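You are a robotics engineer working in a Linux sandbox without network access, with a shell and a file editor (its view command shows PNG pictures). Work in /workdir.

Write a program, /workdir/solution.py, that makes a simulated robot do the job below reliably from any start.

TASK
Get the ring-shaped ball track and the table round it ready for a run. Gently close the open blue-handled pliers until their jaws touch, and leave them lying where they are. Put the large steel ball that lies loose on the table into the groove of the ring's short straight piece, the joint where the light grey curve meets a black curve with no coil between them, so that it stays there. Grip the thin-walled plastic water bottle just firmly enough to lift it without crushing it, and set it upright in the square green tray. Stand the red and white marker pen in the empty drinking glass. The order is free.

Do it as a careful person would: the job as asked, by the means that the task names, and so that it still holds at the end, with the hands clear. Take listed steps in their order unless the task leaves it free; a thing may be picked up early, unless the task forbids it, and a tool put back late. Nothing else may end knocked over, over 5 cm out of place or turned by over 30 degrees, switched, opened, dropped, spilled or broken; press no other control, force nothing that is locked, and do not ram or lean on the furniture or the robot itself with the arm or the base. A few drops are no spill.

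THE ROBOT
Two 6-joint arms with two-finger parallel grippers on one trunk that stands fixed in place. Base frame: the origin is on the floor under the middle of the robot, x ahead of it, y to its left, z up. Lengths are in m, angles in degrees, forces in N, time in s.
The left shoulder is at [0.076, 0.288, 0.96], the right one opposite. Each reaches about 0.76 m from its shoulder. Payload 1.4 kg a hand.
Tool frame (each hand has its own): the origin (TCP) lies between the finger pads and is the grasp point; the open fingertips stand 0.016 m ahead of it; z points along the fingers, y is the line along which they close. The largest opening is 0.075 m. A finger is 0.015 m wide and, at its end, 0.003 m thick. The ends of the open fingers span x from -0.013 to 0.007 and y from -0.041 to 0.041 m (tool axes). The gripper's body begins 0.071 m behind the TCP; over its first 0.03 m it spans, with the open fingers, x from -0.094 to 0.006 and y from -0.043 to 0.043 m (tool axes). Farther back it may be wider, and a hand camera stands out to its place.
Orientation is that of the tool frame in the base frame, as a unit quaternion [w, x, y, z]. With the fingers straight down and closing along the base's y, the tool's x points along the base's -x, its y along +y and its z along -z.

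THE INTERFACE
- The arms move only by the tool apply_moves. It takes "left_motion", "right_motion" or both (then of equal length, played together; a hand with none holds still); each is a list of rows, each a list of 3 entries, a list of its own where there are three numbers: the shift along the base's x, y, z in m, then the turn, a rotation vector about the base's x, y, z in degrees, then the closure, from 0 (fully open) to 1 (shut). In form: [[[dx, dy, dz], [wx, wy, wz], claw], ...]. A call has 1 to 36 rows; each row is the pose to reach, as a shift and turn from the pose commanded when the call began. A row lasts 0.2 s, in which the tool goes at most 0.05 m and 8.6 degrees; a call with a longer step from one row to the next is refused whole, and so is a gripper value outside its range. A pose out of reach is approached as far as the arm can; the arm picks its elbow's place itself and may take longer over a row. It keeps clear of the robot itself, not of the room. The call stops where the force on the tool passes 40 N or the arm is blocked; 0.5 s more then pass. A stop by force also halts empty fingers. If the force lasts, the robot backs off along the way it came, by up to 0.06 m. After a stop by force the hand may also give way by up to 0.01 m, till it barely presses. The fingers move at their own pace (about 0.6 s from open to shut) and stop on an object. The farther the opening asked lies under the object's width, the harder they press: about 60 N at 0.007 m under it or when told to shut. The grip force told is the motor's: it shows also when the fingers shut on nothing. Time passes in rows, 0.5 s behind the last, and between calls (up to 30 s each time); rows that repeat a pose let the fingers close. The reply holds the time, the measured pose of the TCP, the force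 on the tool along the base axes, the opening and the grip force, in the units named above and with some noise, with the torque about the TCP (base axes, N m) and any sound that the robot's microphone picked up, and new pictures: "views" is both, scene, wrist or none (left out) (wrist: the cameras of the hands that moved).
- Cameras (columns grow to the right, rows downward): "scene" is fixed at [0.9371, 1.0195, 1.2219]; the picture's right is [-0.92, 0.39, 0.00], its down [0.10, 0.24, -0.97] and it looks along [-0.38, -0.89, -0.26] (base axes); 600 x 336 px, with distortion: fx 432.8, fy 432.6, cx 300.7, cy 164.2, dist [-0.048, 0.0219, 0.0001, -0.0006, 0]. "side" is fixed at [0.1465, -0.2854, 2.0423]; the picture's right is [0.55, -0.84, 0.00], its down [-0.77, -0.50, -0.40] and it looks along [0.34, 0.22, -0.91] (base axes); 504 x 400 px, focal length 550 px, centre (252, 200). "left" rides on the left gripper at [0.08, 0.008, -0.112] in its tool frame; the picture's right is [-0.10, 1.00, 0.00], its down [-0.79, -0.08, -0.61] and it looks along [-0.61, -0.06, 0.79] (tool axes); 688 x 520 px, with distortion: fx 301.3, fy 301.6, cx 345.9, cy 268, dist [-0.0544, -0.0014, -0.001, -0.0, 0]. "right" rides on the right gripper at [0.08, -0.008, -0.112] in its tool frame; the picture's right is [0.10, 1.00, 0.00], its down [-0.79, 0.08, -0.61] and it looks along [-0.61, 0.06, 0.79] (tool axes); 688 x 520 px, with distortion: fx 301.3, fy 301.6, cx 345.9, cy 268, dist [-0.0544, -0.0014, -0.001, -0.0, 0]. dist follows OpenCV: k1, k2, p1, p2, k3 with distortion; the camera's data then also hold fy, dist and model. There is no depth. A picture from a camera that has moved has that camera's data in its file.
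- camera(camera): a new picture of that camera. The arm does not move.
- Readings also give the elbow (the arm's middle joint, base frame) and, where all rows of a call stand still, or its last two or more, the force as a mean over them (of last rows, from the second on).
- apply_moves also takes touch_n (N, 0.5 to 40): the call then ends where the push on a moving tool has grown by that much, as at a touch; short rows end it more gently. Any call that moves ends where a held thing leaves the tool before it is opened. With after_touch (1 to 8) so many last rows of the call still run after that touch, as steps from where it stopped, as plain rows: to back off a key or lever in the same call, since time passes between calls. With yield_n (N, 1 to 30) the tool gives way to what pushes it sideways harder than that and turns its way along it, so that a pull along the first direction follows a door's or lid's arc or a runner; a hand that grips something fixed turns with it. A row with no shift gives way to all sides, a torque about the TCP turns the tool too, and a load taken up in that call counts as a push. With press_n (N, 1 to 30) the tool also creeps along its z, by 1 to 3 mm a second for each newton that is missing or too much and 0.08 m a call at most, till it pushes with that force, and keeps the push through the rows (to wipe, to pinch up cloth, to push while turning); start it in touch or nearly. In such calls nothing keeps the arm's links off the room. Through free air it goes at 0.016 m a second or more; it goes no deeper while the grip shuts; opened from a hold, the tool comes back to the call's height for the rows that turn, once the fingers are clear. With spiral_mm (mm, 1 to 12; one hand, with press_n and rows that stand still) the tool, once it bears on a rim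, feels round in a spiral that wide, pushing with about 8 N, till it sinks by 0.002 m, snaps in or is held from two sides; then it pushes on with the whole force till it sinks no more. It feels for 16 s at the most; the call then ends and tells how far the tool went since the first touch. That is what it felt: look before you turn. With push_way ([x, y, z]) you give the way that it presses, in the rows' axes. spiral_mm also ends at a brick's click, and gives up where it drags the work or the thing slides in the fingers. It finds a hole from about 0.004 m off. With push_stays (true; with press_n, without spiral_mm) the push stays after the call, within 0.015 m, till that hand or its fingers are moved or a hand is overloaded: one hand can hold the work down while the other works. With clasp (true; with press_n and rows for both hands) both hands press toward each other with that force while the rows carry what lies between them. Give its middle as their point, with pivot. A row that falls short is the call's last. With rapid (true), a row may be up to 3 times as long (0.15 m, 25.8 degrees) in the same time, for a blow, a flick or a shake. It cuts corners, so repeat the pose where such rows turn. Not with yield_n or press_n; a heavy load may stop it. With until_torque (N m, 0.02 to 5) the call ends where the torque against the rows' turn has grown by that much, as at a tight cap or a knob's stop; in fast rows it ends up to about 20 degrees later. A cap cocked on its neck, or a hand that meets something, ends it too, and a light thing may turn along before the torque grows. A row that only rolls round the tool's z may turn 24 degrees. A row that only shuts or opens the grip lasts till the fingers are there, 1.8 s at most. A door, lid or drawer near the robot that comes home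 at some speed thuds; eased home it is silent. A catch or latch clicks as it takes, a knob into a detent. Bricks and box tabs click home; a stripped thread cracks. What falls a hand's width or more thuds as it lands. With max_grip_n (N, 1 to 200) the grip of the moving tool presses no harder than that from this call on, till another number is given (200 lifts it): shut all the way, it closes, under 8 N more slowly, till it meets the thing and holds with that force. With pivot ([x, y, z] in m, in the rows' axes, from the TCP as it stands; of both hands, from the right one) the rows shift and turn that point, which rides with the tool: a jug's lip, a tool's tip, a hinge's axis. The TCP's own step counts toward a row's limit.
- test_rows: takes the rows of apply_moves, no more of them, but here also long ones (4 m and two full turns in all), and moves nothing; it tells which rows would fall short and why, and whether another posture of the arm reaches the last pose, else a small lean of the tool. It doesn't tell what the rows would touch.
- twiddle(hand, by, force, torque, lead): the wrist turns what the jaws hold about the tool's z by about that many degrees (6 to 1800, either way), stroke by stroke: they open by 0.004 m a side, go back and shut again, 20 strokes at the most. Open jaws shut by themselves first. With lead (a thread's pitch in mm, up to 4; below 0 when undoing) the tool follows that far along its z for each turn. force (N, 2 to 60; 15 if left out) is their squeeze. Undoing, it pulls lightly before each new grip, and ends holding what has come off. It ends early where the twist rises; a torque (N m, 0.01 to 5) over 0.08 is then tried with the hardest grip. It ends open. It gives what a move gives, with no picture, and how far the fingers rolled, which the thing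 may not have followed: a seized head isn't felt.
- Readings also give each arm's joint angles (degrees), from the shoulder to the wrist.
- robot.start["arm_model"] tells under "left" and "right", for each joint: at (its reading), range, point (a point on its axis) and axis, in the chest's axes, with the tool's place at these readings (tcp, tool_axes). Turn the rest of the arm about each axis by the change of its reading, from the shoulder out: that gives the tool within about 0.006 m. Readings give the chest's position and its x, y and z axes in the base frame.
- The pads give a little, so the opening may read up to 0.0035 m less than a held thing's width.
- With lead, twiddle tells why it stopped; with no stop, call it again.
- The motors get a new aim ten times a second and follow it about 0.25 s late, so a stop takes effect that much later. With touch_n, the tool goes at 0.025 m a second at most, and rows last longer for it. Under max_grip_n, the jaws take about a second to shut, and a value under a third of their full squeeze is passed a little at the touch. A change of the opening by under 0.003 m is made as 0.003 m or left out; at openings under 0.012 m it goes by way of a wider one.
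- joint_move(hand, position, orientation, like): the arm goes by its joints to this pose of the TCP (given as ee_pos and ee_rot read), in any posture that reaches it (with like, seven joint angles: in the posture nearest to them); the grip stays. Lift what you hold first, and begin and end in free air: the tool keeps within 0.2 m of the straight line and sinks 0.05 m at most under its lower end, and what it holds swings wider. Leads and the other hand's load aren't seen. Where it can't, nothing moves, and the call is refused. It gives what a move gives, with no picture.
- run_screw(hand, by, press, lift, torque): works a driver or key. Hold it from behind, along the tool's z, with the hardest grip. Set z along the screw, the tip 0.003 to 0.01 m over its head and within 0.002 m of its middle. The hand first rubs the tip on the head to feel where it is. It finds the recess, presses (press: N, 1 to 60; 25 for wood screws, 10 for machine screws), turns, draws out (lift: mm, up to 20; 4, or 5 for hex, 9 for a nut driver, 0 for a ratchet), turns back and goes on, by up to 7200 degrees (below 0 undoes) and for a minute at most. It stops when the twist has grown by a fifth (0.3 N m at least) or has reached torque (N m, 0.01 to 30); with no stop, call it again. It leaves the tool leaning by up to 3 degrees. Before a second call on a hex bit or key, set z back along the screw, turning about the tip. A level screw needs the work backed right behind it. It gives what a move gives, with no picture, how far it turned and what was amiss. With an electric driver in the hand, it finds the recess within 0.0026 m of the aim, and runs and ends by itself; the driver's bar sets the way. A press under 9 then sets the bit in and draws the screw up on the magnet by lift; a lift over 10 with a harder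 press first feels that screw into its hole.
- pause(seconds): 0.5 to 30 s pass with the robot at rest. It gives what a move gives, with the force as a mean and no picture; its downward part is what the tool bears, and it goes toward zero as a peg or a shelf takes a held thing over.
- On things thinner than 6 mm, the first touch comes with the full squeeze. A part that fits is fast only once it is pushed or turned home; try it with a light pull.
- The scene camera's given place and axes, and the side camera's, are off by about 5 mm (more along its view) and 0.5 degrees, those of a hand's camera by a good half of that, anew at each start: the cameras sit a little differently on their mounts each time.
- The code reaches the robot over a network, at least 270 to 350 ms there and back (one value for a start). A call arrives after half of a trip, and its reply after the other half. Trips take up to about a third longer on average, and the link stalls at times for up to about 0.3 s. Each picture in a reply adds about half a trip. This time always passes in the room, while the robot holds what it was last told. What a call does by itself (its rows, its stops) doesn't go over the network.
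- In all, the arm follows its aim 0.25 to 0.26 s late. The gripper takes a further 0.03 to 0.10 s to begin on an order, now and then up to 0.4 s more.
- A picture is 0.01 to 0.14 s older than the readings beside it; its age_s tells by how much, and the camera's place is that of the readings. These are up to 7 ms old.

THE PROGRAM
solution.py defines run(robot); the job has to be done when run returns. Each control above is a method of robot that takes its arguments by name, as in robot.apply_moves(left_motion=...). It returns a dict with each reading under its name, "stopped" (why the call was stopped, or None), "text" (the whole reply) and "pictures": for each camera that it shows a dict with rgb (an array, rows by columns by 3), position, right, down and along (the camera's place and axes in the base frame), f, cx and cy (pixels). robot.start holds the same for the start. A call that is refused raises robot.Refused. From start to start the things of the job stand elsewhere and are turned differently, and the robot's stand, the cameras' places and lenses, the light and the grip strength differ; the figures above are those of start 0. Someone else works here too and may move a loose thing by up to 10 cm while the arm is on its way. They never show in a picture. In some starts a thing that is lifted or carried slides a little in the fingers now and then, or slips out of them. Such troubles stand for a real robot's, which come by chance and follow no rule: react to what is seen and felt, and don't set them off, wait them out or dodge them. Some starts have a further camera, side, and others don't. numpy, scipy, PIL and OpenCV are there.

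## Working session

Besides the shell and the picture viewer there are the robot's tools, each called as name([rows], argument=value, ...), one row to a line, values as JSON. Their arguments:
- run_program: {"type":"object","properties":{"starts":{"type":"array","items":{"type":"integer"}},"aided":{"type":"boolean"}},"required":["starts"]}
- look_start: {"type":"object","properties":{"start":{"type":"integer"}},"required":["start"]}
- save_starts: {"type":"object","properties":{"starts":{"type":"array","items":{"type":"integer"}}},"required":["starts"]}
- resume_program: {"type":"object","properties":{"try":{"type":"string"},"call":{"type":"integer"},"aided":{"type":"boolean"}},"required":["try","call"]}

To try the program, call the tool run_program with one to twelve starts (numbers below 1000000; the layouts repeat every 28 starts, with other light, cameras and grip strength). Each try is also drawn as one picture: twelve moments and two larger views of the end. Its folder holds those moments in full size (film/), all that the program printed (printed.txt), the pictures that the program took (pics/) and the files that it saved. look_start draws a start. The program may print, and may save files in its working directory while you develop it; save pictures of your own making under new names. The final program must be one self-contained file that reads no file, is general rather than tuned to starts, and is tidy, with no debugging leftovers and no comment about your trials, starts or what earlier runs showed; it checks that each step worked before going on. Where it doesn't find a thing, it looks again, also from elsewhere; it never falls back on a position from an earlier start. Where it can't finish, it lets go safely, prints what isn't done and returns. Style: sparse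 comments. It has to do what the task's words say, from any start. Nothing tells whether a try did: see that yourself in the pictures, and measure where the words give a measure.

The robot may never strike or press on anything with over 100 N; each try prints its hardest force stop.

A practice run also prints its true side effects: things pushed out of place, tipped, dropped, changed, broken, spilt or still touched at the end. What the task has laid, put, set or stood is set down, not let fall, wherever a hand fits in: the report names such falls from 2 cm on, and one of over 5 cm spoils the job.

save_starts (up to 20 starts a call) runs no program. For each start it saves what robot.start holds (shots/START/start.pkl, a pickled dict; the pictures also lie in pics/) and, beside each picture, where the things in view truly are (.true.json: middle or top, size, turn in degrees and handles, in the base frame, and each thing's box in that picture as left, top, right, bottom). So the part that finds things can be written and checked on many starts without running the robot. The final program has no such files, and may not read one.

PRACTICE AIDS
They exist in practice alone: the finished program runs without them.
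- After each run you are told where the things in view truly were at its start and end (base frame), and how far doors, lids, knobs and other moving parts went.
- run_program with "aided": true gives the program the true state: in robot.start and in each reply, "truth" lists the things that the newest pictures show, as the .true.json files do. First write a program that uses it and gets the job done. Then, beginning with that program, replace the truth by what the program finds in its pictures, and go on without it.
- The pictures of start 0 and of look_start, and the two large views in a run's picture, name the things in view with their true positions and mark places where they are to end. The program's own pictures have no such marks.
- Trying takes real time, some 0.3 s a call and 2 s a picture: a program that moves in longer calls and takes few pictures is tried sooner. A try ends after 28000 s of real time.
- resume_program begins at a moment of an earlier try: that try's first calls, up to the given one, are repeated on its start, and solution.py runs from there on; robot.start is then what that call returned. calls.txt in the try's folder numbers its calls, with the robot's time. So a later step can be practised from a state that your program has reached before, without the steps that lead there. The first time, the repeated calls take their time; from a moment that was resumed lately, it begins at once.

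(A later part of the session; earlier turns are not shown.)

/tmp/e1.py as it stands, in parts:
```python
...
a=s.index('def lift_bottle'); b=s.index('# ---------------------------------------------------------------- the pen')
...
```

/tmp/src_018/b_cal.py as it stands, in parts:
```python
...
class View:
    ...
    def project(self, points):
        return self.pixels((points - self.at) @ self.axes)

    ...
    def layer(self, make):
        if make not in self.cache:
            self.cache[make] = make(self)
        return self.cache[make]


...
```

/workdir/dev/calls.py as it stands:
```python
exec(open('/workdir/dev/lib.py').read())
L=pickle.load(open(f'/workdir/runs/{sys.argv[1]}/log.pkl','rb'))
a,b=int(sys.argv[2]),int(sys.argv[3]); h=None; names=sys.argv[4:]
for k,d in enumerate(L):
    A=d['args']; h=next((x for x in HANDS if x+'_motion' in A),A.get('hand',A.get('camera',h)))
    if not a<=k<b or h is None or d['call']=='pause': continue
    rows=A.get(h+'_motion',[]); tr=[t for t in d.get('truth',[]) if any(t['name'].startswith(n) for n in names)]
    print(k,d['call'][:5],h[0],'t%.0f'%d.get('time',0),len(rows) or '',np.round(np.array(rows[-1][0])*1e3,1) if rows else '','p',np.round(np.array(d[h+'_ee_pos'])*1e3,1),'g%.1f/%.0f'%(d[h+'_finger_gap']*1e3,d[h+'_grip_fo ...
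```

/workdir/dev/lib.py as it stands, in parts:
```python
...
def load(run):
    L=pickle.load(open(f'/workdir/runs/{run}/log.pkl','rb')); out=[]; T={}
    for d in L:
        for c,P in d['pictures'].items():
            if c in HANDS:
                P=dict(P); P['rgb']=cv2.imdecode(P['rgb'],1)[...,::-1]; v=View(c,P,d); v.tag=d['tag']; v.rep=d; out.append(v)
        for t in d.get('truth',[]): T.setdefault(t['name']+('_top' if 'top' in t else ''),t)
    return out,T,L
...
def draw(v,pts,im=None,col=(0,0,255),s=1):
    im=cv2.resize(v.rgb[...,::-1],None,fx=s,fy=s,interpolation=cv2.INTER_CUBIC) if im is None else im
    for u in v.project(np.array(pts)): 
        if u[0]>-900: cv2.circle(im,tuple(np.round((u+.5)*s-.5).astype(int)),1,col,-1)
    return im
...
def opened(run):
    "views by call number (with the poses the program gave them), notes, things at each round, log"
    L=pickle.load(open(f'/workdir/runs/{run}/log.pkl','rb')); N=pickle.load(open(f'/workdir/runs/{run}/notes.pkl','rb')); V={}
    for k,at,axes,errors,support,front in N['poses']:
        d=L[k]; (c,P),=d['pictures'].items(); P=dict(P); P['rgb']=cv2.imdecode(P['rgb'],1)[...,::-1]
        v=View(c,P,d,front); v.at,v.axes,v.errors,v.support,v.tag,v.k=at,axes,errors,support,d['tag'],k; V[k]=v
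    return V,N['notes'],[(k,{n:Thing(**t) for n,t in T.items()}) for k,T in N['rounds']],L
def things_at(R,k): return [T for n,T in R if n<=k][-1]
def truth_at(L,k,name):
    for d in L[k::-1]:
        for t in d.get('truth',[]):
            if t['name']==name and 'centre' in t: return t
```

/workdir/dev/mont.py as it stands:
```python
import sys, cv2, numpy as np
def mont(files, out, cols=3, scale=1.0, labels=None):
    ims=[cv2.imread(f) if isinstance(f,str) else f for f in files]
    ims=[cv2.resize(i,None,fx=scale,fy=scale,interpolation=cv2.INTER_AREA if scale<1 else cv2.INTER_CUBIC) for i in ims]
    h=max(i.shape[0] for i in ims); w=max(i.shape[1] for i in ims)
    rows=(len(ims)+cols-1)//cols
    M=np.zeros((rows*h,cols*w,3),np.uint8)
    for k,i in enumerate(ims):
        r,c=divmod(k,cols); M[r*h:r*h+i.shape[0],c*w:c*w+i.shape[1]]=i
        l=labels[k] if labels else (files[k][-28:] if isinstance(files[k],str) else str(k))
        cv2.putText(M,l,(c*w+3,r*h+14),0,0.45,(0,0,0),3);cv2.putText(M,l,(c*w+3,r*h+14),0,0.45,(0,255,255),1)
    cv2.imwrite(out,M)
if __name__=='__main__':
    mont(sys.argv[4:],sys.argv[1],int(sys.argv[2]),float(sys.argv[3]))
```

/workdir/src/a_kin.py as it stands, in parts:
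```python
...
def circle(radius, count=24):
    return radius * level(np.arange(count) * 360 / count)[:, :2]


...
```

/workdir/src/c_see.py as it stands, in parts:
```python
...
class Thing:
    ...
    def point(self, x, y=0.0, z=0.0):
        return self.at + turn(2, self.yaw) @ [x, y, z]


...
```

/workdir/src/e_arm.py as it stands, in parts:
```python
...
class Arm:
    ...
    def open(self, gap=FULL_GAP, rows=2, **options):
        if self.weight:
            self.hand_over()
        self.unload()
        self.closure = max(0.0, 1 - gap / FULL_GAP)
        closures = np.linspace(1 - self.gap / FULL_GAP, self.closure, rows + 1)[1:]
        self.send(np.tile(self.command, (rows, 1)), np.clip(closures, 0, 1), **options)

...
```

```bash
cd /workdir; export OMP_NUM_THREADS=1; python3 - <<'E'
exec(open('/workdir/dev/lib.py').read())
V,notes,R,L=opened('020_start162')
for k,T in R: print(k,{n:(np.round(T[n].at[:2]*1e3).astype(int).tolist(),round(T[n].score,2)) for n in ('bottle','tray') if n in T},truth_at(L,k-1,'water bottle')['centre'])
ks=[k for k in V if k<244 and V[k].tag=='round'][-4:]; T=things_at(R,244); print(ks)
b=np.array(truth_at(L,243,'water bottle')['centre']); 
ims=[draw(V[k],[T['bottle'].point(0,0,.216)],draw(V[k],[np.r_[b[:2],.966]],col=(255,0,0))) for k in ks]
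for im,k in zip(ims,ks):
    im[V[k].layer(unhidden)==0]//=2
    cv2.circle(im,tuple(V[k].project(T['bottle'].point(0,0,.216)).astype(int)),9,(0,0,255),1)
cv2.imwrite('/tmp/a.png',np.vstack([np.hstack(ims[:2]),np.hstack(ims[2:])]))
E
```

```text
75 {'bottle': ([817, -262], 0.57), 'tray': ([607, -236], 0.53)} [0.805, -0.261, 0.856]
122 {'bottle': ([817, -261], 0.57), 'tray': ([607, -235], 0.53)} [0.805, -0.261, 0.856]
178 {'bottle': ([817, -260], 0.58), 'tray': ([607, -235], 0.54)} [0.805, -0.261, 0.856]
244 {'bottle': ([621, -247], 0.4), 'tray': ([601, -230], 0.36)} [0.601, -0.235, 0.858]
282 {'bottle': ([620, -247], 0.37), 'tray': ([601, -229], 0.36)} [0.601, -0.235, 0.858]
347 {'bottle': ([619, -248], 0.44), 'tray': ([603, -232], 0.35)} [0.601, -0.235, 0.858]
458 {'bottle': ([608, -235], 0.33)} [0.595, -0.231, 0.858]
533 {'bottle': ([602, -233], 0.53)} [0.595, -0.231, 0.858]
605 {'bottle': ([602, -233], 0.54)} [0.595, -0.231, 0.858]
[227, 232, 237, 242]
```

View /tmp/a.png

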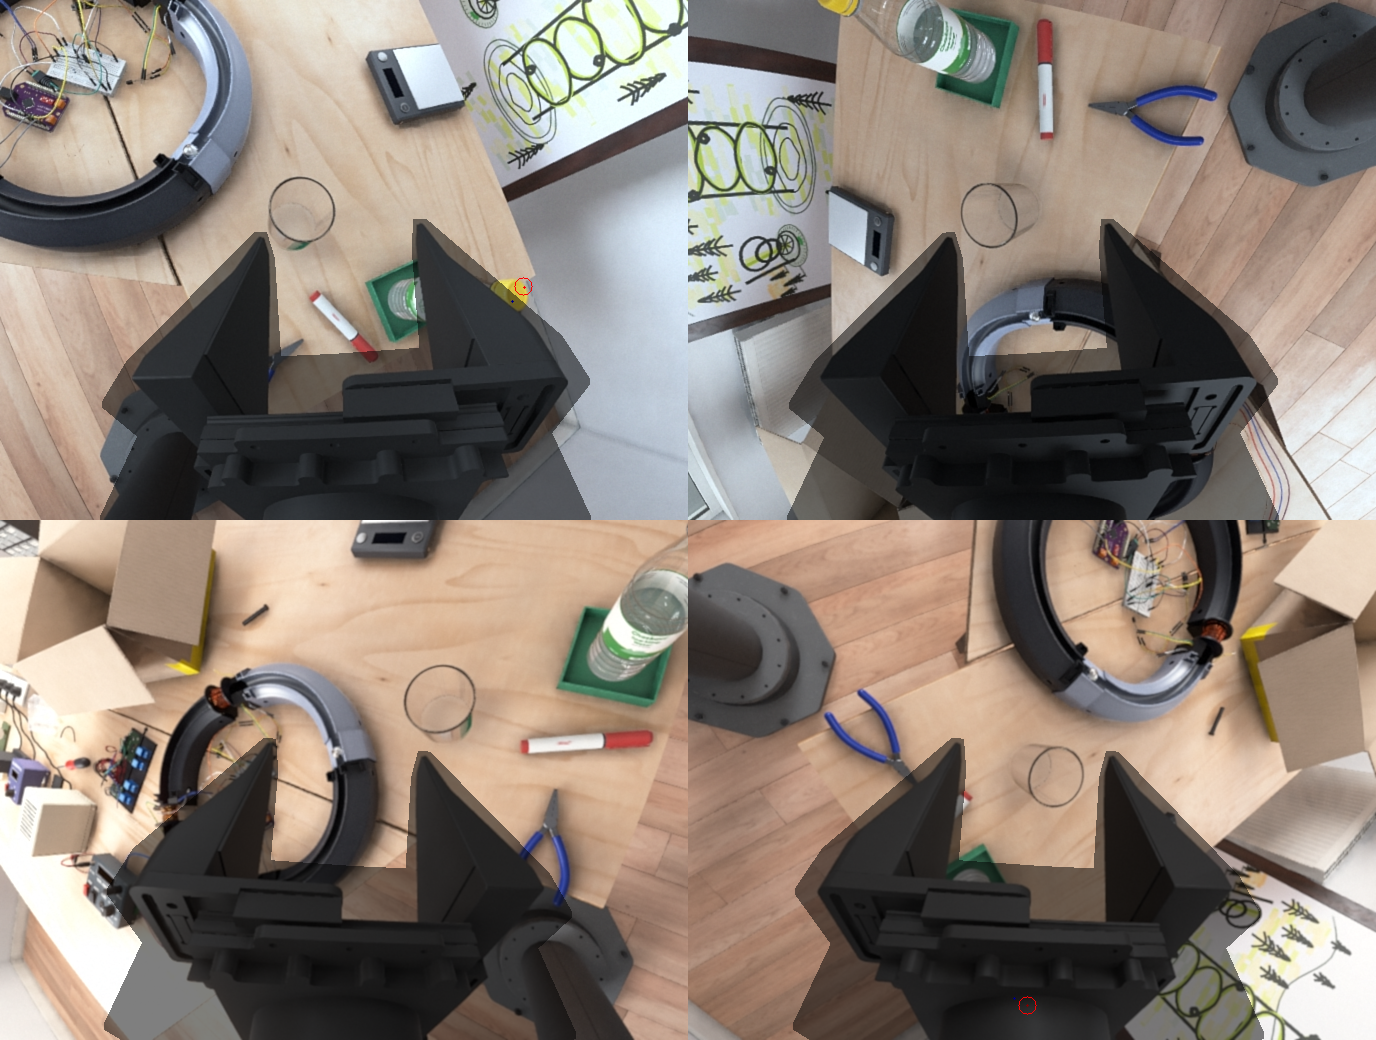

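```bash
cd /workdir; export OMP_NUM_THREADS=1; python3 - <<'E'
exec(open('/workdir/dev/lib.py').read())
Vs,T,L=load('020_start162'); S=[v for v in Vs if v.tag=='view']
xs=np.arange(.4,.93,.05); ys=np.arange(.15,-.37,-.05)
def cover(v,z,r):
    P=np.array([[x,y,z] for x in xs for y in ys]); P=P[:,None]+np.c_[circle(r,6),np.zeros(6)]
    px=v.project(P).astype(np.float32); return cv2.remap(v.layer(unhidden),px,None,cv2.INTER_NEAREST).min(1).reshape(len(xs),len(ys))
for z,r in ((.956,.02),(.76,.02)):
    C=[cover(v,z,r) for v in S]
    print('z',z,[int(c.sum()) for c in C],'of',C[0].size)
    for name,ks in (('overview',[1,5,8,12]),('+3',[1,5,8,12,3,10]),('+2',[1,5,8,12,2,9]),('+6',[1,5,8,12,6,13]),('+0',[1,5,8,12,0,7])):
        print(name,' '.join(''.join(map(str,row)) for row in sum(C[k] for k in ks)))
print([np.round(v.at,2).tolist() for v in S])
E
```

```text
z 0.956 [76, 56, 46, 12, 31, 58, 69, 85, 35, 51, 35, 24, 41, 61] of 121
overview 01323101100 00222000000 02212200000 13423320000 23434321000 13323311001 22323222211 22222222221 22222222222 22121222222 22121222222
+3 02323202211 01323101110 03333200110 13645320110 23555321110 13323311112 22323222222 22222222232 22222222233 22121222233 22121222233
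+2 01323102100 00222000000 02212200100 13544321100 25656522110 24545522101 33444333311 33323333221 44444432222 44343443332 34343433333
+6 02444201100 00444000000 02434200000 25645530000 45656542000 35545532001 44545444211 44444443321 33444333322 33343333332 33343333332
+0 12323212321 11222112221 24434422211 35645542211 45656543211 35545533111 44545444211 44444443221 34444433222 33243333222 33232333222
z 0.76 [92, 80, 84, 84, 93, 85, 94, 106, 79, 79, 98, 82, 58, 80] of 121
overview 33222330001 22222222000 32222232000 33212333300 44323443310 44444443320 44444443222 44444443221 44222443322 33222333222 33322332222
+3 55444552212 44444444221 44444443112 45434544411 66545664421 65666565431 55565555433 55565555442 55343555544 44323445444 44423444444
+2 43222341001 32222233100 53222354100 55212555521 66424665532 66666665542 66666665443 66666665432 66444665432 55444555322 55544553322
+6 55444550011 34444432000 44444443000 44434444400 55444554410 55565554430 66666665432 66666665432 66444665533 55444555443 55544554443
+0 44343441012 33343333111 43323343111 44213444422 66545665532 66666665542 66666665444 66666665443 66444665544 55444555444 55544554444
[[0.32, 0.11, 1.26], [0.5, 0.0, 1.19], [0.57, 0.3, 1.18], [0.24, 0.21, 1.1], [0.29, 0.04, 1.1], [0.44, 0.01, 1.17], [0.33, 0.12, 1.18], [0.32, -0.11, 1.26], [0.5, -0.0, 1.19], [0.57, -0.3, 1.18], [0.24, -0.21, 1.1], [0.29, -0.04, 1.1], [0.44, -0.01, 1.17], [0.33, -0.12, 1.18]]
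```

```bash
cd /workdir; export OMP_NUM_THREADS=1; python3 dev/calls.py 020_start165 236 270 marker | cut -c1-180;  echo; python3 dev/calls.py 020_start148 243 268 marker | cut -c1-180; echo; python3 dev/calls.py 020_start160 296 326 marker | cut -c1-220; echo;  python3 dev/calls.py 020_start143 74 84 marker | cut -c1-180
```

```text
236 apply r t629 19 [-181.1 -373.8  -22.8] p [ 317.9 -394.4 1032.4] g74.9/0 F [ 3 -1  2]  [([0.542, -0.124, 0.759], 0)] 
237 apply r t639 2 [0. 0. 0.] p [ 316.9 -396.2 1032.6] g36.1/0 F [1 0 1]  [([0.542, -0.124, 0.759], 0)] 
238 apply r t644 17 [218.4 211.9 -76.6] p [ 531.9 -186.1  960.5] g36.1/0 F [0 0 0]  [([0.542, -0.124, 0.759], 0)] 
239 apply r t646 8 [  39.3  107.8 -121.6] p [571.4 -76.5 838.3] g36.1/0 F [-14  -7  -1]  [([0.542, -0.124, 0.759], 0)] 
242 camer r t0   p [571.9 -76.  838.9] g36.1/0 F [-7 -2  0]  [([0.542, -0.124, 0.759], 0)] 
243 apply r t652 6 [ -5.8  -6.7 -47.3] p [566.3 -80.9 794. ] g36.1/0 F [-8 -4  1]  [([0.591, -0.112, 0.759], 0)] 
245 apply r t656 5 [11.5  9.7 21.6] p [574.3 -75.6 802.3] g36.1/0 F [-1  0 -1]  [([0.591, -0.112, 0.759], 0)] 
247 apply r t659 2 [-3.5 -3.  -5.1] p [572.  -76.3 797.2] g36.1/0 F [6 3 0]  [([0.591, -0.112, 0.759], 0)] 
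249 apply r t661 2 [ 3.4 -1.7  4.9] p [574.5 -75.9 802.9] g36.1/0 F [ 4  2 -2]  [([0.591, -0.112, 0.759], 0)] 
252 apply r t666 3 [ -5.2  -2.4 -11.3] p [571.6 -78.4 798.8] g36.1/0 F [-9 -4  0]  [([0.591, -0.112, 0.759], 0)] 
254 apply r t669 6 [  1.4   3.2 -20.5] p [575.4 -75.4 784.8] g36.1/0 F [-2 -1  2]  [([0.591, -0.112, 0.759], 0)] 
256 apply r t672 3 [-1.9 -1.6 -6.5] p [574.4 -76.8 777.4] g36.1/0 F [2 1 1]  [([0.592, -0.113, 0.759], 0)] 
258 apply r t675 2 [0. 0. 0.] p [573.3 -76.5 776.3] g23.2/0 F [-6 -2  1]  [([0.592, -0.113, 0.759], 0)] 
259 apply r t677 3 [4.1 0.7 5.6] p [577.2 -75.6 780.4] g23.2/0 F [4 2 1]  [([0.592, -0.113, 0.759], 0)] 
261 apply r t680 3 [-3.1 -1.5  2.2] p [575.  -76.9 777.9] g23.2/0 F [9 5 1]  [([0.592, -0.113, 0.759], 0)] 
263 apply r t683 4 [0. 0. 0.] p [573.7 -76.4 777.5] g0.0/7 F [6 2 0]  [([0.592, -0.113, 0.759], 0)] 
264 apply r t685 4 [0. 0. 0.] p [573.7 -76.4 777.5] g0.0/6 F [5 3 1]  [([0.592, -0.113, 0.759], 0)] 
265 apply l t687 4 [0. 0. 0.] p [ 316.2  393.4 1032.5] g74.5/0 F [1 0 0]  [([0.592, -0.113, 0.759], 0)] 
266 apply r t689 4 [0. 0. 0.] p [573.8 -76.8 777.6] g20.1/0 F [5 1 0]  [([0.592, -0.113, 0.759], 0)] 
267 apply r t691 9 [ 0.4  6.2 64.4] p [570.9 -75.4 830.3] g20.1/0 F [-2 -1 -3]  [([0.592, -0.113, 0.759], 0)] 
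268 apply r t694 7 [-42.8 -98.7  99.8] p [ 531.9 -167.4  937.1] g20.1/0 F [6 1 1]  [([0.592, -0.113, 0.759], 0)] 
269 apply r t698 18 [-217.  -223.3   90.3] p [ 316.4 -394.5 1032.4] g20.1/0 F [ 5 -3  5]  [([0.592, -0.113, 0.759], 0)] 

243 apply r t626 20 [ 41.8 326.7  16.2] p [ 536.    41.7 1059.7] g74.4/0 F [ -8 -10  -6]  [([0.425, -0.052, 0.759], 0)] 
245 camer r t0   p [ 535.7   42.  1060. ] g74.4/0 F [-2 -4 -1]  [([0.425, -0.052, 0.759], 0)] 
246 apply r t634 19 [-21.4 -60.3 -49.6] p [ 514.9  -16.1 1000.7] g74.4/0 F [11  9  3]  [([0.425, -0.052, 0.759], 0)] 
247 apply r t638 19 [-33.    0.3  -2.6] p [482.9 -16.  997. ] g74.4/0 F [-2  0 -2]  [([0.425, -0.052, 0.759], 0)] 
248 apply r t643 19 [12.7 -4.  49.6] p [ 496.1  -19.4 1047.9] g74.4/0 F [2 1 0]  [([0.425, -0.052, 0.759], 0)] 
250 camer r t0   p [ 496.1  -19.5 1048. ] g74.4/0 F [ 2  1 -1]  [([0.425, -0.052, 0.759], 0)] 
251 apply r t650 19 [-180.5 -374.5  -21.3] p [ 318.9 -395.3 1032.6] g74.4/0 F [ 4 -1  2]  [([0.425, -0.052, 0.759], 0)] 
252 apply r t663 2 [0. 0. 0.] p [ 316.9 -395.7 1032.2] g37.5/0 F [2 0 1]  [([0.425, -0.052, 0.759], 0)] 
253 apply r t668 20 [104.  138.  -92.5] p [ 417.4 -258.9  942.6] g37.5/0 F [-5 -1 -1]  [([0.425, -0.052, 0.759], 0)] 
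254 apply r t673 20 [ -21.4  224.6 -119.3] p [395.7 -34.4 825.5] g37.5/0 F [-3 -3  1]  [([0.425, -0.052, 0.759], 0)] 
256 camer r t0   p [395.7 -34.3 825.6] g37.5/0 F [-3 -4  2]  [([0.425, -0.052, 0.759], 0)] 
257 apply r t677 5 [ -3.5  -2.3 -40.9] p [396.7 -33.3 786.1] g37.5/0 F [-2 -1  2]  [([0.399, -0.035, 0.759], 0)] 
259 apply r t680 2 [-1.5  0.2  7.5] p [392.5 -36.  784.1] g37.5/0 F [ 3  3 -1]  [([0.399, -0.035, 0.759], 0)] 
261 apply r t682 2 [2.8 2.8 3.2] p [392.5 -35.2 785. ] g37.5/0 F [ 0 -2 -1]  [([0.399, -0.035, 0.759], 0)] 
263 apply r t685 2 [3.1 2.8 1. ] p [395.5 -33.  786.4] g37.5/0 F [-1  0 -2]  [([0.399, -0.035, 0.759], 0)] 
265 apply r t689 10 [ -5.6  -4.9 -33.2] p [393.5 -33.5 766.4] g37.5/0 F [-3 -3  3]  [([0.399, -0.035, 0.759], 0)] 
267 apply r t693 2 [ 1.7  0.7 -1.5] p [394.7 -33.8 766.6] g36.9/1 F [3 5 3]  [([0.399, -0.035, 0.759], 0)] 

296 apply r t800 19 [-180.3 -374.4  -22. ] p [ 319.  -394.  1033.2] g74.8/0 F [ 3 -1  2]  [([0.505, 0.112, 0.759], 0)] 
297 apply l t813 2 [0. 0. 0.] p [ 316.3  395.1 1032.6] g36.2/0 F [2 0 1]  [([0.505, 0.112, 0.759], 0)] 
298 apply l t817 17 [ 135.1 -116.3  -79.1] p [446.6 281.8 954.6] g36.2/0 F [-5  2 -2]  [([0.505, 0.112, 0.759], 0)] 
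299 apply l t821 17 [  30.7 -212.9 -133.8] p [481.5  67.5 824.5] g36.2/0 F [0 0 1]  [([0.505, 0.112, 0.759], 0)] 
301 camer l t0   p [481.3  67.5 824.4] g36.2/0 F [0 1 1]  [([0.505, 0.112, 0.759], 0)] 
302 apply l t826 5 [ -3.    9.4 -41.4] p [478.   73.1 785.4] g36.2/0 F [-6  2  2]  [([0.505, 0.112, 0.759], 0)] 
305 apply l t830 2 [ 1.2 -6.2  1.8] p [479.2  70.2 783.3] g36.2/0 F [-6  4  0]  [([0.505, 0.112, 0.759], 0)] 
307 apply l t833 2 [1.7 1.8 7.9] p [478.9  72.6 782.5] g36.2/0 F [ 8 -5 -2]  [([0.505, 0.112, 0.759], 0)] 
310 apply l t837 2 [ 2.9 -4.1  6.1] p [480.4  69.3 787.4] g36.2/0 F [-4  3 -1]  [([0.505, 0.112, 0.759], 0)] 
312 apply l t841 11 [ -8.2   5.5 -38.1] p [478.4  71.  764.8] g36.2/0 F [ 0 -1  2]  [([0.505, 0.112, 0.759], 0)] 
314 apply l t844 2 [0. 0. 0.] p [477.8  70.9 764.2] g26.2/0 F [-2  0  3]  [([0.505, 0.112, 0.759], 0)] 
315 apply l t846 4 [ 5.4 -3.   2.4] p [480.   70.3 764.5] g23.2/0 F [0 0 1]  [([0.505, 0.112, 0.759], 0)] 
317 apply l t849 4 [0. 0. 0.] p [479.8  70.4 764.4] g15.9/25 F [-2  2  1]  [([0.505, 0.112, 0.759], 2)] 
318 apply l t851 4 [0. 0. 0.] p [479.9  70.4 764.4] g15.9/25 F [-2  1  1]  [([0.505, 0.112, 0.759], 2)] 
319 apply l t855 10 [ 0.8 -0.3 72.1] p [478.6  70.9 820.5] g0.0/0 F [ 0  1 -1] stopped in row 9 (left hand): the held thing left the tool; the commanded pose is now the measured one [([0.5, 0.106, 0.759], 0)] 
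320 apply l t856 4 [0. 0. 0.] p [478.6  70.9 820.7] g20.0/0 F [ 0 -1  0]  [([0.5, 0.106, 0.759], 0)] 
321 apply l t860 12 [ 1.3 -0.7 77.6] p [478.8  71.  891. ] g20.0/0 F [ 3 -2 -1]  [([0.5, 0.106, 0.759], 0)] 
322 apply r t862 4 [0. 0. 0.] p [ 317.5 -393.9 1032.7] g74.8/0 F [1 1 0]  [([0.5, 0.106, 0.759], 0)] 
323 apply l t866 17 [-40.5 212.4  91.2] p [440.7 281.  986.2] g20.0/0 F [ 5 -1  1]  [([0.5, 0.106, 0.759], 0)] 
324 apply l t870 17 [-125.3  112.1   42.9] p [ 314.7  393.7 1030.4] g20.0/0 F [5 0 2]  [([0.5, 0.106, 0.759], 0)] 
325 joint l t871   p [ 315.2  392.7 1030.4] g20.0/0 F [-2 -1 -2]  [([0.5, 0.106, 0.759], 0)] 

74 apply r t200 19 [-179.4 -374.1  -20.5] p [ 318.8 -394.1 1032.7] g75.0/0 F [3 0 2]  [([0.578, -0.11, 0.759], 0)] 
75 apply r t206 2 [0. 0. 0.] p [ 318.4 -394.  1033.1] g38.1/0 F [ 4 -1  2]  [([0.578, -0.11, 0.759], 0)] 
76 apply r t210 19 [ 199.9  368.4 -191.2] p [515.  -30.  847.7] g38.1/0 F [-6 -4  0]  [([0.578, -0.11, 0.759], 0)] 
78 camer r t0   p [515.  -29.9 847.8] g38.1/0 F [-6 -4  0]  [([0.578, -0.11, 0.759], 0)] 
79 apply r t215 5 [ -2.    2.7 -42.9] p [517.5 -24.1 808.9] g38.1/0 F [1 0 1]  [([0.62, -0.07, 0.759], 0)] 
81 apply r t218 2 [-4.9 -2.5 -2.7] p [511.6 -26.8 801.8] g38.1/0 F [6 3 1]  [([0.62, -0.07, 0.759], 0)] 
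```

```bash
cd /workdir; ls; wc -l src/*; cat src/e_arm.py
```

```text
dev
pics
runs
shots
solution.py
src
start0
  159 src/a_kin.py
  286 src/b_cal.py
  288 src/c_see.py
   95 src/d_solids.py
  344 src/e_arm.py
  218 src/f_job.py
  360 src/g_tasks.py
 1750 total


# ---------------------------------------------------------------- moving the arms

FULL_GAP = 0.075
PARK = [-20, 0, 92, 76, 0, 0]
# How far a joint's command has to lead it, going down and going up (degrees); refined as the arm moves.
USUAL_LEAD = np.array([[-0.2, -0.9, -0.9, -0.4, -0.3, -0.25], [0.2, 0.7, 0.3, 0.7, 0.3, 0.25]])
GIVE = np.array([0.72, 0.72, 0.72, 5, 5, 5])  # degrees per N m


def slack(q):
    """Degrees to the nearest joint limit; below 0 where out of reach."""
    return np.nan_to_num(np.minimum(q - LOWER, UPPER - q).min(-1), nan=-99)


def eased(hand, path, pace=1.0, rows=None):
    """The path as lists of rows, one for each call, that start and end slowly; in one call if rows is given."""
    p, r = forward(hand, path)
    turned = np.degrees(norm(rotvec(r[1:] @ inverted(r[:-1]))))
    steps = np.max([norm(np.diff(p, axis=0)) / 0.042, turned / 6.5, np.abs(np.diff(path, axis=0)).max(1) / 8], 0)
    progress = np.r_[0, np.cumsum(steps / pace + 1e-6)]
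    calls = 1 if rows else int(np.ceil(progress[-1] / 16))
    t = np.linspace(0, 1, (rows or int(1.5 * progress[-1] / calls) + 2) + 1)[1:]
    marks = (np.arange(calls)[:, None] + t * t * (3 - 2 * t)) * progress[-1] / calls
    return np.stack([np.interp(marks, progress, joint) for joint in path.T], -1)


class Arm:
    def __init__(self, job, hand):
        self.job, self.hand = job, hand
        self.errors = ARM_USUAL
        self.command = self.joints
        self.leads = USUAL_LEAD.copy()
        self.last_way = np.zeros(6)
        self.closure = 0.0
        self.holding, self.weight, self.held_gap = None, 0.0, 0.0
        self.held = np.zeros(3), np.eye(3)
        self.picked = self.way_out = None
        self.stopped_at = []

    @property
    def joints(self):
        return from_reading(self.hand, self.job.reading[self.hand + "_joint angles"])

    @property
    def gap(self):
        return self.job.reading[self.hand + "_finger_gap"]

    @property
    def grip(self):
        return self.job.reading[self.hand + "_grip_force"]

    @property
    def load(self):
        return moved(LOADS[self.holding], *self.held)

    @property
    def other(self):
        return self.job.arms[HANDS[self.hand == "left"]]

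    def pose(self, q=None):
        return true_pose(self.hand, self.errors, self.joints if q is None else q)

    def solve(self, p, r):
        q = inverse(self.hand, p - base_shift(self.hand, self.errors), r)
        return q - joint_error(self.errors, q - self.errors[:6])

    def sag(self, q):
        """How far the command has to lead the joints for each newton that hangs on the tool."""
        rise = forward(self.hand, q[..., None, :] + 0.01 * np.eye(6))[0][..., 2] - forward(self.hand, q)[0][..., 2:]
        return GIVE * np.degrees(rise / 0.01)

    def lead(self):
        return self.command - self.joints - self.weight * self.sag(self.joints)

    def friction(self, change):
        return np.where(change > 0, self.leads[1], self.leads[0])

    def balls(self, q, on_tool):
        shift = base_shift(self.hand, self.errors)
        parts = zip((UPPER_ARM_BALLS, FOREARM_BALLS, WRIST_BALLS, on_tool), links(self.hand, q + joint_error(self.errors, q)))
        return np.concatenate([moved(balls, p + shift, r) for balls, (p, r) in parts], -2)

    def body(self, q=None):
        return self.balls(self.joints if q is None else q, np.r_[PALM, finger_balls(self.gap), self.load])

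    def obstacles(self, but=()):
        return self.job.solids(but) + [balls_solid(self.other.body() + [0, 0, 0, 0.01])]

    def line(self, start, p, r, steps=20):
        p0, r0 = self.pose(start)
        share = np.linspace(0, 1, steps)[:, None]
        return self.solve(p0 + share * (p - p0), rotmat(share * rotvec(r @ r0.T)) @ r0)

    def rate(self, p, r, away, gap, touched=()):
        """Cost of going straight from p + away to each pose; the fingers alone may come near what is touched."""
        q = self.solve(p + np.linspace(0, 1, 4)[:, None, None] * away, r)
        margin = slack(q).min(0)
        able, room = margin > 3, np.full(len(p), -1.0)
        if able.any():
            fingers = moved(finger_balls(gap), *self.pose(q[:, able]))
            solids = self.obstacles(but=("table",) + tuple(touched))
            room[able] = np.minimum(clearance(fingers, solids) + 0.003,
                                    clearance(self.balls(q[:, able], PALM), self.obstacles())).min(0)
        cost = 3 * ramp(room, 0.025, 0.005) ** 2 + ramp(margin, 15, 3) ** 2
        # With a straight elbow or a wide swing, the joints' friction reads as a large force.
        cost += 4 * ramp(q[0, :, 2], 70, 25) ** 2 + 2 * ramp(np.abs(q[0, :, 4]), 45, 75) ** 2
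        cost += sum(3 * ramp(np.abs(q - bad).max(-1).min(0), 20, 5) for bad in self.stopped_at)
        return np.where(room > 0.005, cost, np.inf)

    def route(self, goal, start=None, straight=False, safe=0.03):
        """Legs of a clear way to the goal posture; straight legs keep a load upright."""
        start = self.joints if start is None else start
        if min(slack(start), slack(goal)) < -3:
            raise NoWay(f"out of the {self.hand} arm's reach")
        random, solids = np.random.default_rng(0), self.obstacles()
        share = random.choice([0, 0.25, 0.5, 0.75, 1], (150, 1))
        spread = random.choice([0.3, 1], (150, 1))
        if straight:
            (p0, p1), (r0, r1) = self.pose(np.array([start, goal]))
            aside = spread * np.c_[random.normal(0, 0.07, (150, 2)), random.uniform(0, 0.16, 150)]
            vias = self.solve(p0 + share * (p1 - p0) + aside,
                              turn(2, random.normal(0, 8, 150)) @ rotmat(share * rotvec(r1 @ r0.T)) @ r0)
        else:
            vias = start + share * (goal - start) + spread * random.normal([0, -15, 0, -5, 0, 0], 18, (150, 6))
        nodes = np.r_[[start, goal], vias[slack(vias) > 3]]
        room = clearance(self.body(nodes), solids)
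        keep = (room > 0.6 * safe) | (np.arange(len(nodes)) < 2)
        nodes, room = nodes[keep], room[keep]
        marks = moved(grid([0, 0.08], [0], [0, -0.2], [0]), *self.pose(nodes))
        lengths = norm(marks[:, None] - marks).max(-1) + 0.0005 * np.abs(nodes[:, None] - nodes).max(-1)
        costs, legs, share = lengths + 0.05, {}, np.linspace(0, 1, 24)
        for _ in range(200):
            before, chain = dijkstra(costs, indices=1, return_predecessors=True)[1], [0]
            if before[0] < 0:
                break
            while chain[-1] != 1:
                chain.append(before[chain[-1]])
            pairs = list(zip(chain, chain[1:]))
            if all(pair in legs for pair in pairs):
                return [legs[pair] for pair in pairs]
            for i, j in (pair for pair in pairs if pair not in legs):
                leg = self.line(nodes[i], *self.pose(nodes[j]), 24) if straight else np.linspace(nodes[i], nodes[j], 24)
                legs[i, j], legs[j, i], cost = leg, leg[::-1], np.inf
                if slack(leg[1:]).min() > -1:
                    free = clearance(self.body(leg), solids)
                    wanted = np.minimum(room[i] + 0.2 * share * lengths[i, j], room[j] + 0.2 * (1 - share) * lengths[i, j])
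                    if free.min() > min(0.01, room[i] - 0.002, room[j] - 0.002):
                        cost = costs[i, j] + 30 * max(0, np.max(np.minimum(wanted, safe) - free))
                costs[i, j] = costs[j, i] = cost
        raise NoWay(f"no clear way for the {self.hand} arm")

    def send(self, commands, closures=None, **options):
        p0, r0 = forward(self.hand, self.command)
        p, r = forward(self.hand, commands)
        closures = np.broadcast_to(self.closure if closures is None else closures, len(commands))
        rows = zip((p - p0).tolist(), np.degrees(rotvec(r @ r0.T)).tolist(), closures.tolist())
        stopped = self.job.call("apply_moves", **{self.hand + "_motion": [list(row) for row in rows]}, **options)["stopped"]
        lost, blocked = "left the tool" in str(stopped), "blocked" in str(stopped)
        self.command = self.joints if stopped else commands[-1]
        if stopped:
            self.last_way = np.zeros(6)
        if self.holding and (lost or self.gap < self.held_gap - 0.005):
            name, (p, r) = self.holding, self.pose()
            self.unload()
            self.job.slips[name] += 1
            self.way_out = p - 0.07 * r[:, 2], r
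            raise Failed(f"the {name} slipped out")
        if blocked and self.weight:  # the arm has sagged since the stop
            self.command = commands[-1] - self.weight * self.sag(self.joints) - self.friction(commands[-1] - commands[0])
            raise Blocked(f"the {self.hand} arm {stopped}")
        arrived = blocked and norm(forward(self.hand, self.joints)[0] - p[-1]) < 0.03
        if stopped and not lost and not arrived:
            self.stopped_at.append(self.joints)
            raise Failed(f"the {self.hand} arm {stopped}")

    def follow(self, path, pace=1.0, kick=1.0):
        """Plays a path of postures, easing in and out, with the command leading the joints by their friction."""
        if slack(path[1:]).min() < -3:
            raise Failed(f"out of the {self.hand} arm's reach")
        lead, path = self.lead(), np.r_[[self.joints], path[1:]]
        change = path[-1] - path[len(path) // 2 - 1]
        way = np.sign(change) * (np.abs(change) > 0.04)
        anew = (way != 0) & ((way != self.last_way) | (np.abs(change) > 3))
        path = path + self.weight * self.sag(path) + lead
        path += kick * anew * (self.friction(way) - lead) * ramp(np.linspace(0, 1, len(path)), 0, 0.4)[:, None]
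        for commands in eased(self.hand, path, pace):
            self.send(commands)
        self.last_way = np.where(way != 0, way, self.last_way)
        return way * (np.abs(change) > 1)

    def glide(self, path, pace=1.0):
        """Follows a path through free air; an empty hand learns the joints' friction from it."""
        way = self.follow(path, pace) * (self.holding is None)
        for row, sign in enumerate((-1, 1)):
            self.leads[row] += 0.5 * (way == sign) * (np.clip(self.lead(), -2.5, 2.5) - self.leads[row])

    def travel(self, goal, pace=1.0, **options):
        if not np.allclose(goal, self.joints, 0, 1.5):
            for leg in self.route(goal, **options):
                self.glide(leg, pace)

    def approach(self, p, r, **options):
        """Goes to a pose in free air, to which the hand returns when it backs out."""
        self.way_out = None
        self.travel(self.solve(p, r), **options)
        self.way_out = p, r

    def back_out(self):
        way_out, self.way_out = self.way_out, None
        if way_out:
            self.slide(*way_out, 0.3)

    def hold(self, name):
        """Notes how a thing that the fingers have closed on, and so centred, sits in the hand."""
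        self.holding, self.held_gap, self.picked = name, self.gap, self.job.things.pop(name)
        p, r = self.pose()
        self.held = r.T @ (self.picked.at - p), r.T @ turn(2, self.picked.yaw)
        self.held[0][1] -= self.load[:, 1].mean()

    def carried(self):
        p, r = self.pose()
        return p + r @ self.held[0], r @ self.held[1]

    def placing(self, at, axes):
        """Tool poses that give the held thing these poses."""
        r = axes @ self.held[1].T
        return at - r @ self.held[0], r

    def unload(self):
        if self.holding:
            at, axes = self.carried()
            self.job.things[self.holding] = Thing(np.r_[at[:2], self.job.calibration.table], bearing(axes[:, 0]))
        self.holding, self.weight = None, 0.0

    def hand_over(self):
        """Leaves the weight to what the held thing stands on."""
        weight, self.weight = self.weight, 0.0
        self.send(np.linspace(self.command, self.command - weight * self.sag(self.joints), 13)[1:])

    def hop(self, lifted, p, r, height, weight):
        """Lifts a load, carries it over, brings it down and leaves its weight to the ground, all in one call."""
        over = self.solve(p + height * UP, r)
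        legs = self.route(over, start=lifted, straight=True, safe=0.015)
        path = np.concatenate([[self.joints, lifted]] + [leg[1:] for leg in legs] + [self.line(over, p, r, 4)[1:]])
        commands = path[1:] + self.friction(np.diff(path, axis=0))
        commands = np.r_[[self.command], commands + weight * self.sag(path[1:]), commands[-1:]]
        self.weight, self.last_way = 0.0, np.zeros(6)
        self.send(eased(self.hand, commands, rows=36)[0])

    def slide(self, p, r, pace=0.4):
        self.follow(self.line(self.joints, p, r), pace)

    def reach(self, p, r, within=0.0015, pace=0.4):
        """Goes straight to a pose, and corrects what friction leaves over."""
        self.slide(p, r, pace)
        for n in range(6):
            self.rest()
            if norm(self.pose()[0] - p) < within * (1 + n / 4):
                break
            self.follow(self.line(self.joints, p, r, 4), 0.3, kick=0.85 ** (n + 1))

    def lower(self, p, r, within=0.0012, tries=4):
        """Comes down to a pose at which something may touch, without forcing it."""
        for n in range(tries):
            self.follow(self.line(self.joints, p, r, 8), 0.15, kick=1.0 if n == 0 else 0.5)
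            self.rest()
            if self.pose()[0][2] - p[2] < within:
                break

    def rest(self):
        for _ in range(5):
            before = np.array(self.job.reading[self.hand + "_ee_pos"])
            if norm(self.job.call("pause", seconds=0.5)[self.hand + "_ee_pos"] - before) < 0.0006:
                break

    def park(self):
        q = mirrored(self.hand, PARK)
        if self.job.calibration:
            self.errors = self.job.calibration.errors[self.hand]
            self.travel(q)
        else:
            self.glide(np.linspace(self.joints, q, 24))
        p, r = forward(self.hand, q)
        x, y, z, w = Rotation.from_matrix(r).as_quat().tolist()
        self.job.call("joint_move", hand=self.hand, position=p.tolist(), orientation=[w, x, y, z], like=to_reading(self.hand, q))
        self.command = q
        if self.closure:
            self.open()

    def open(self, gap=FULL_GAP, rows=2, **options):
        if self.weight:
            self.hand_over()
        self.unload()
        self.closure = max(0.0, 1 - gap / FULL_GAP)
        closures = np.linspace(1 - self.gap / FULL_GAP, self.closure, rows + 1)[1:]
        self.send(np.tile(self.command, (rows, 1)), np.clip(closures, 0, 1), **options)

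    def squeeze(self, force):
        self.closure = 1.0
        for _ in range(6):
            before = self.gap
            self.send(np.tile(self.command, (4, 1)), max_grip_n=force)
            if abs(before - self.gap) < 0.0005:
                break

    def look(self, at_load=False):
        """A picture; unless it is meant to show what the other hand holds, that counts as hiding the scene."""
        self.rest()
        picture = self.job.robot.camera(camera=self.hand)["pictures"][self.hand]
        other = self.other.body()
        view = View(self.hand, picture, self.job.reading, other[:len(other) - at_load * len(self.other.load)])
        if self.job.calibration:
            self.job.calibration.locate(view)
            self.errors = view.errors
        return view

    def aim(self, points, elevation, unlike=(), clear_of=()):
        """Takes the camera to where it sees all the points, from a side unlike that of the given views."""
        points = np.array(points)
        target = points.mean(0)
        heading, tilt, roll, distance = grid(range(0, 360, 20), range(5, 70, 12), range(0, 360, 30), (0.25, 0.32, 0.42, 0.55)).T
        r = tool_axes(heading, tilt, roll)
        eyes = target - distance[:, None] * (r @ unit(np.array([-0.27, 0, 1])))
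        q = self.solve(eyes - r @ CAMERA_AT[self.hand], r)
        q, eyes, r = (values[slack(q) > 5] for values in (q, eyes, r))
        rays = unit(points - eyes[:, None])
        seen = rays @ r
        off_picture = ramp(np.abs(seen[..., 0] + 0.26), 0.2, 0.32) + ramp(np.abs(seen[..., 1]), 0.45, 0.65)
        sights = np.linspace(eyes[:, None], points - 0.05 * rays, 10, axis=2)
        in_the_way = [balls_solid(balls.reshape(-1, 4)) for balls in clear_of]
        opaque = in_the_way + self.job.solids(but=set(self.job.things) - {"bottle"} | {"table"})
        in_sight = np.min([solid(sights).min(-1) for solid in opaque + [balls_solid(self.other.body())]], 0)
        cost = np.mean(9 * off_picture + 5 * ramp(in_sight, 0.025, -0.005), 1) + 2 * norm(eyes - target)
        cost += ((np.degrees(np.arcsin(unit(eyes - target)[:, 2])) - elevation) / 15) ** 2
        cost += 0.002 * np.abs(q - self.joints).max(-1)
        for view in unlike:
            cost += 2 * ramp(norm(unit(eyes - target) - unit(view.at - target)), 0.6, 0)
        solids = self.obstacles() + in_the_way
        for k in np.argsort(cost):
            if clearance(self.body(q[k]), solids) > 0.04:
                return self.travel(q[k])
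        raise NoWay(f"no viewpoint for the {self.hand} camera")
```

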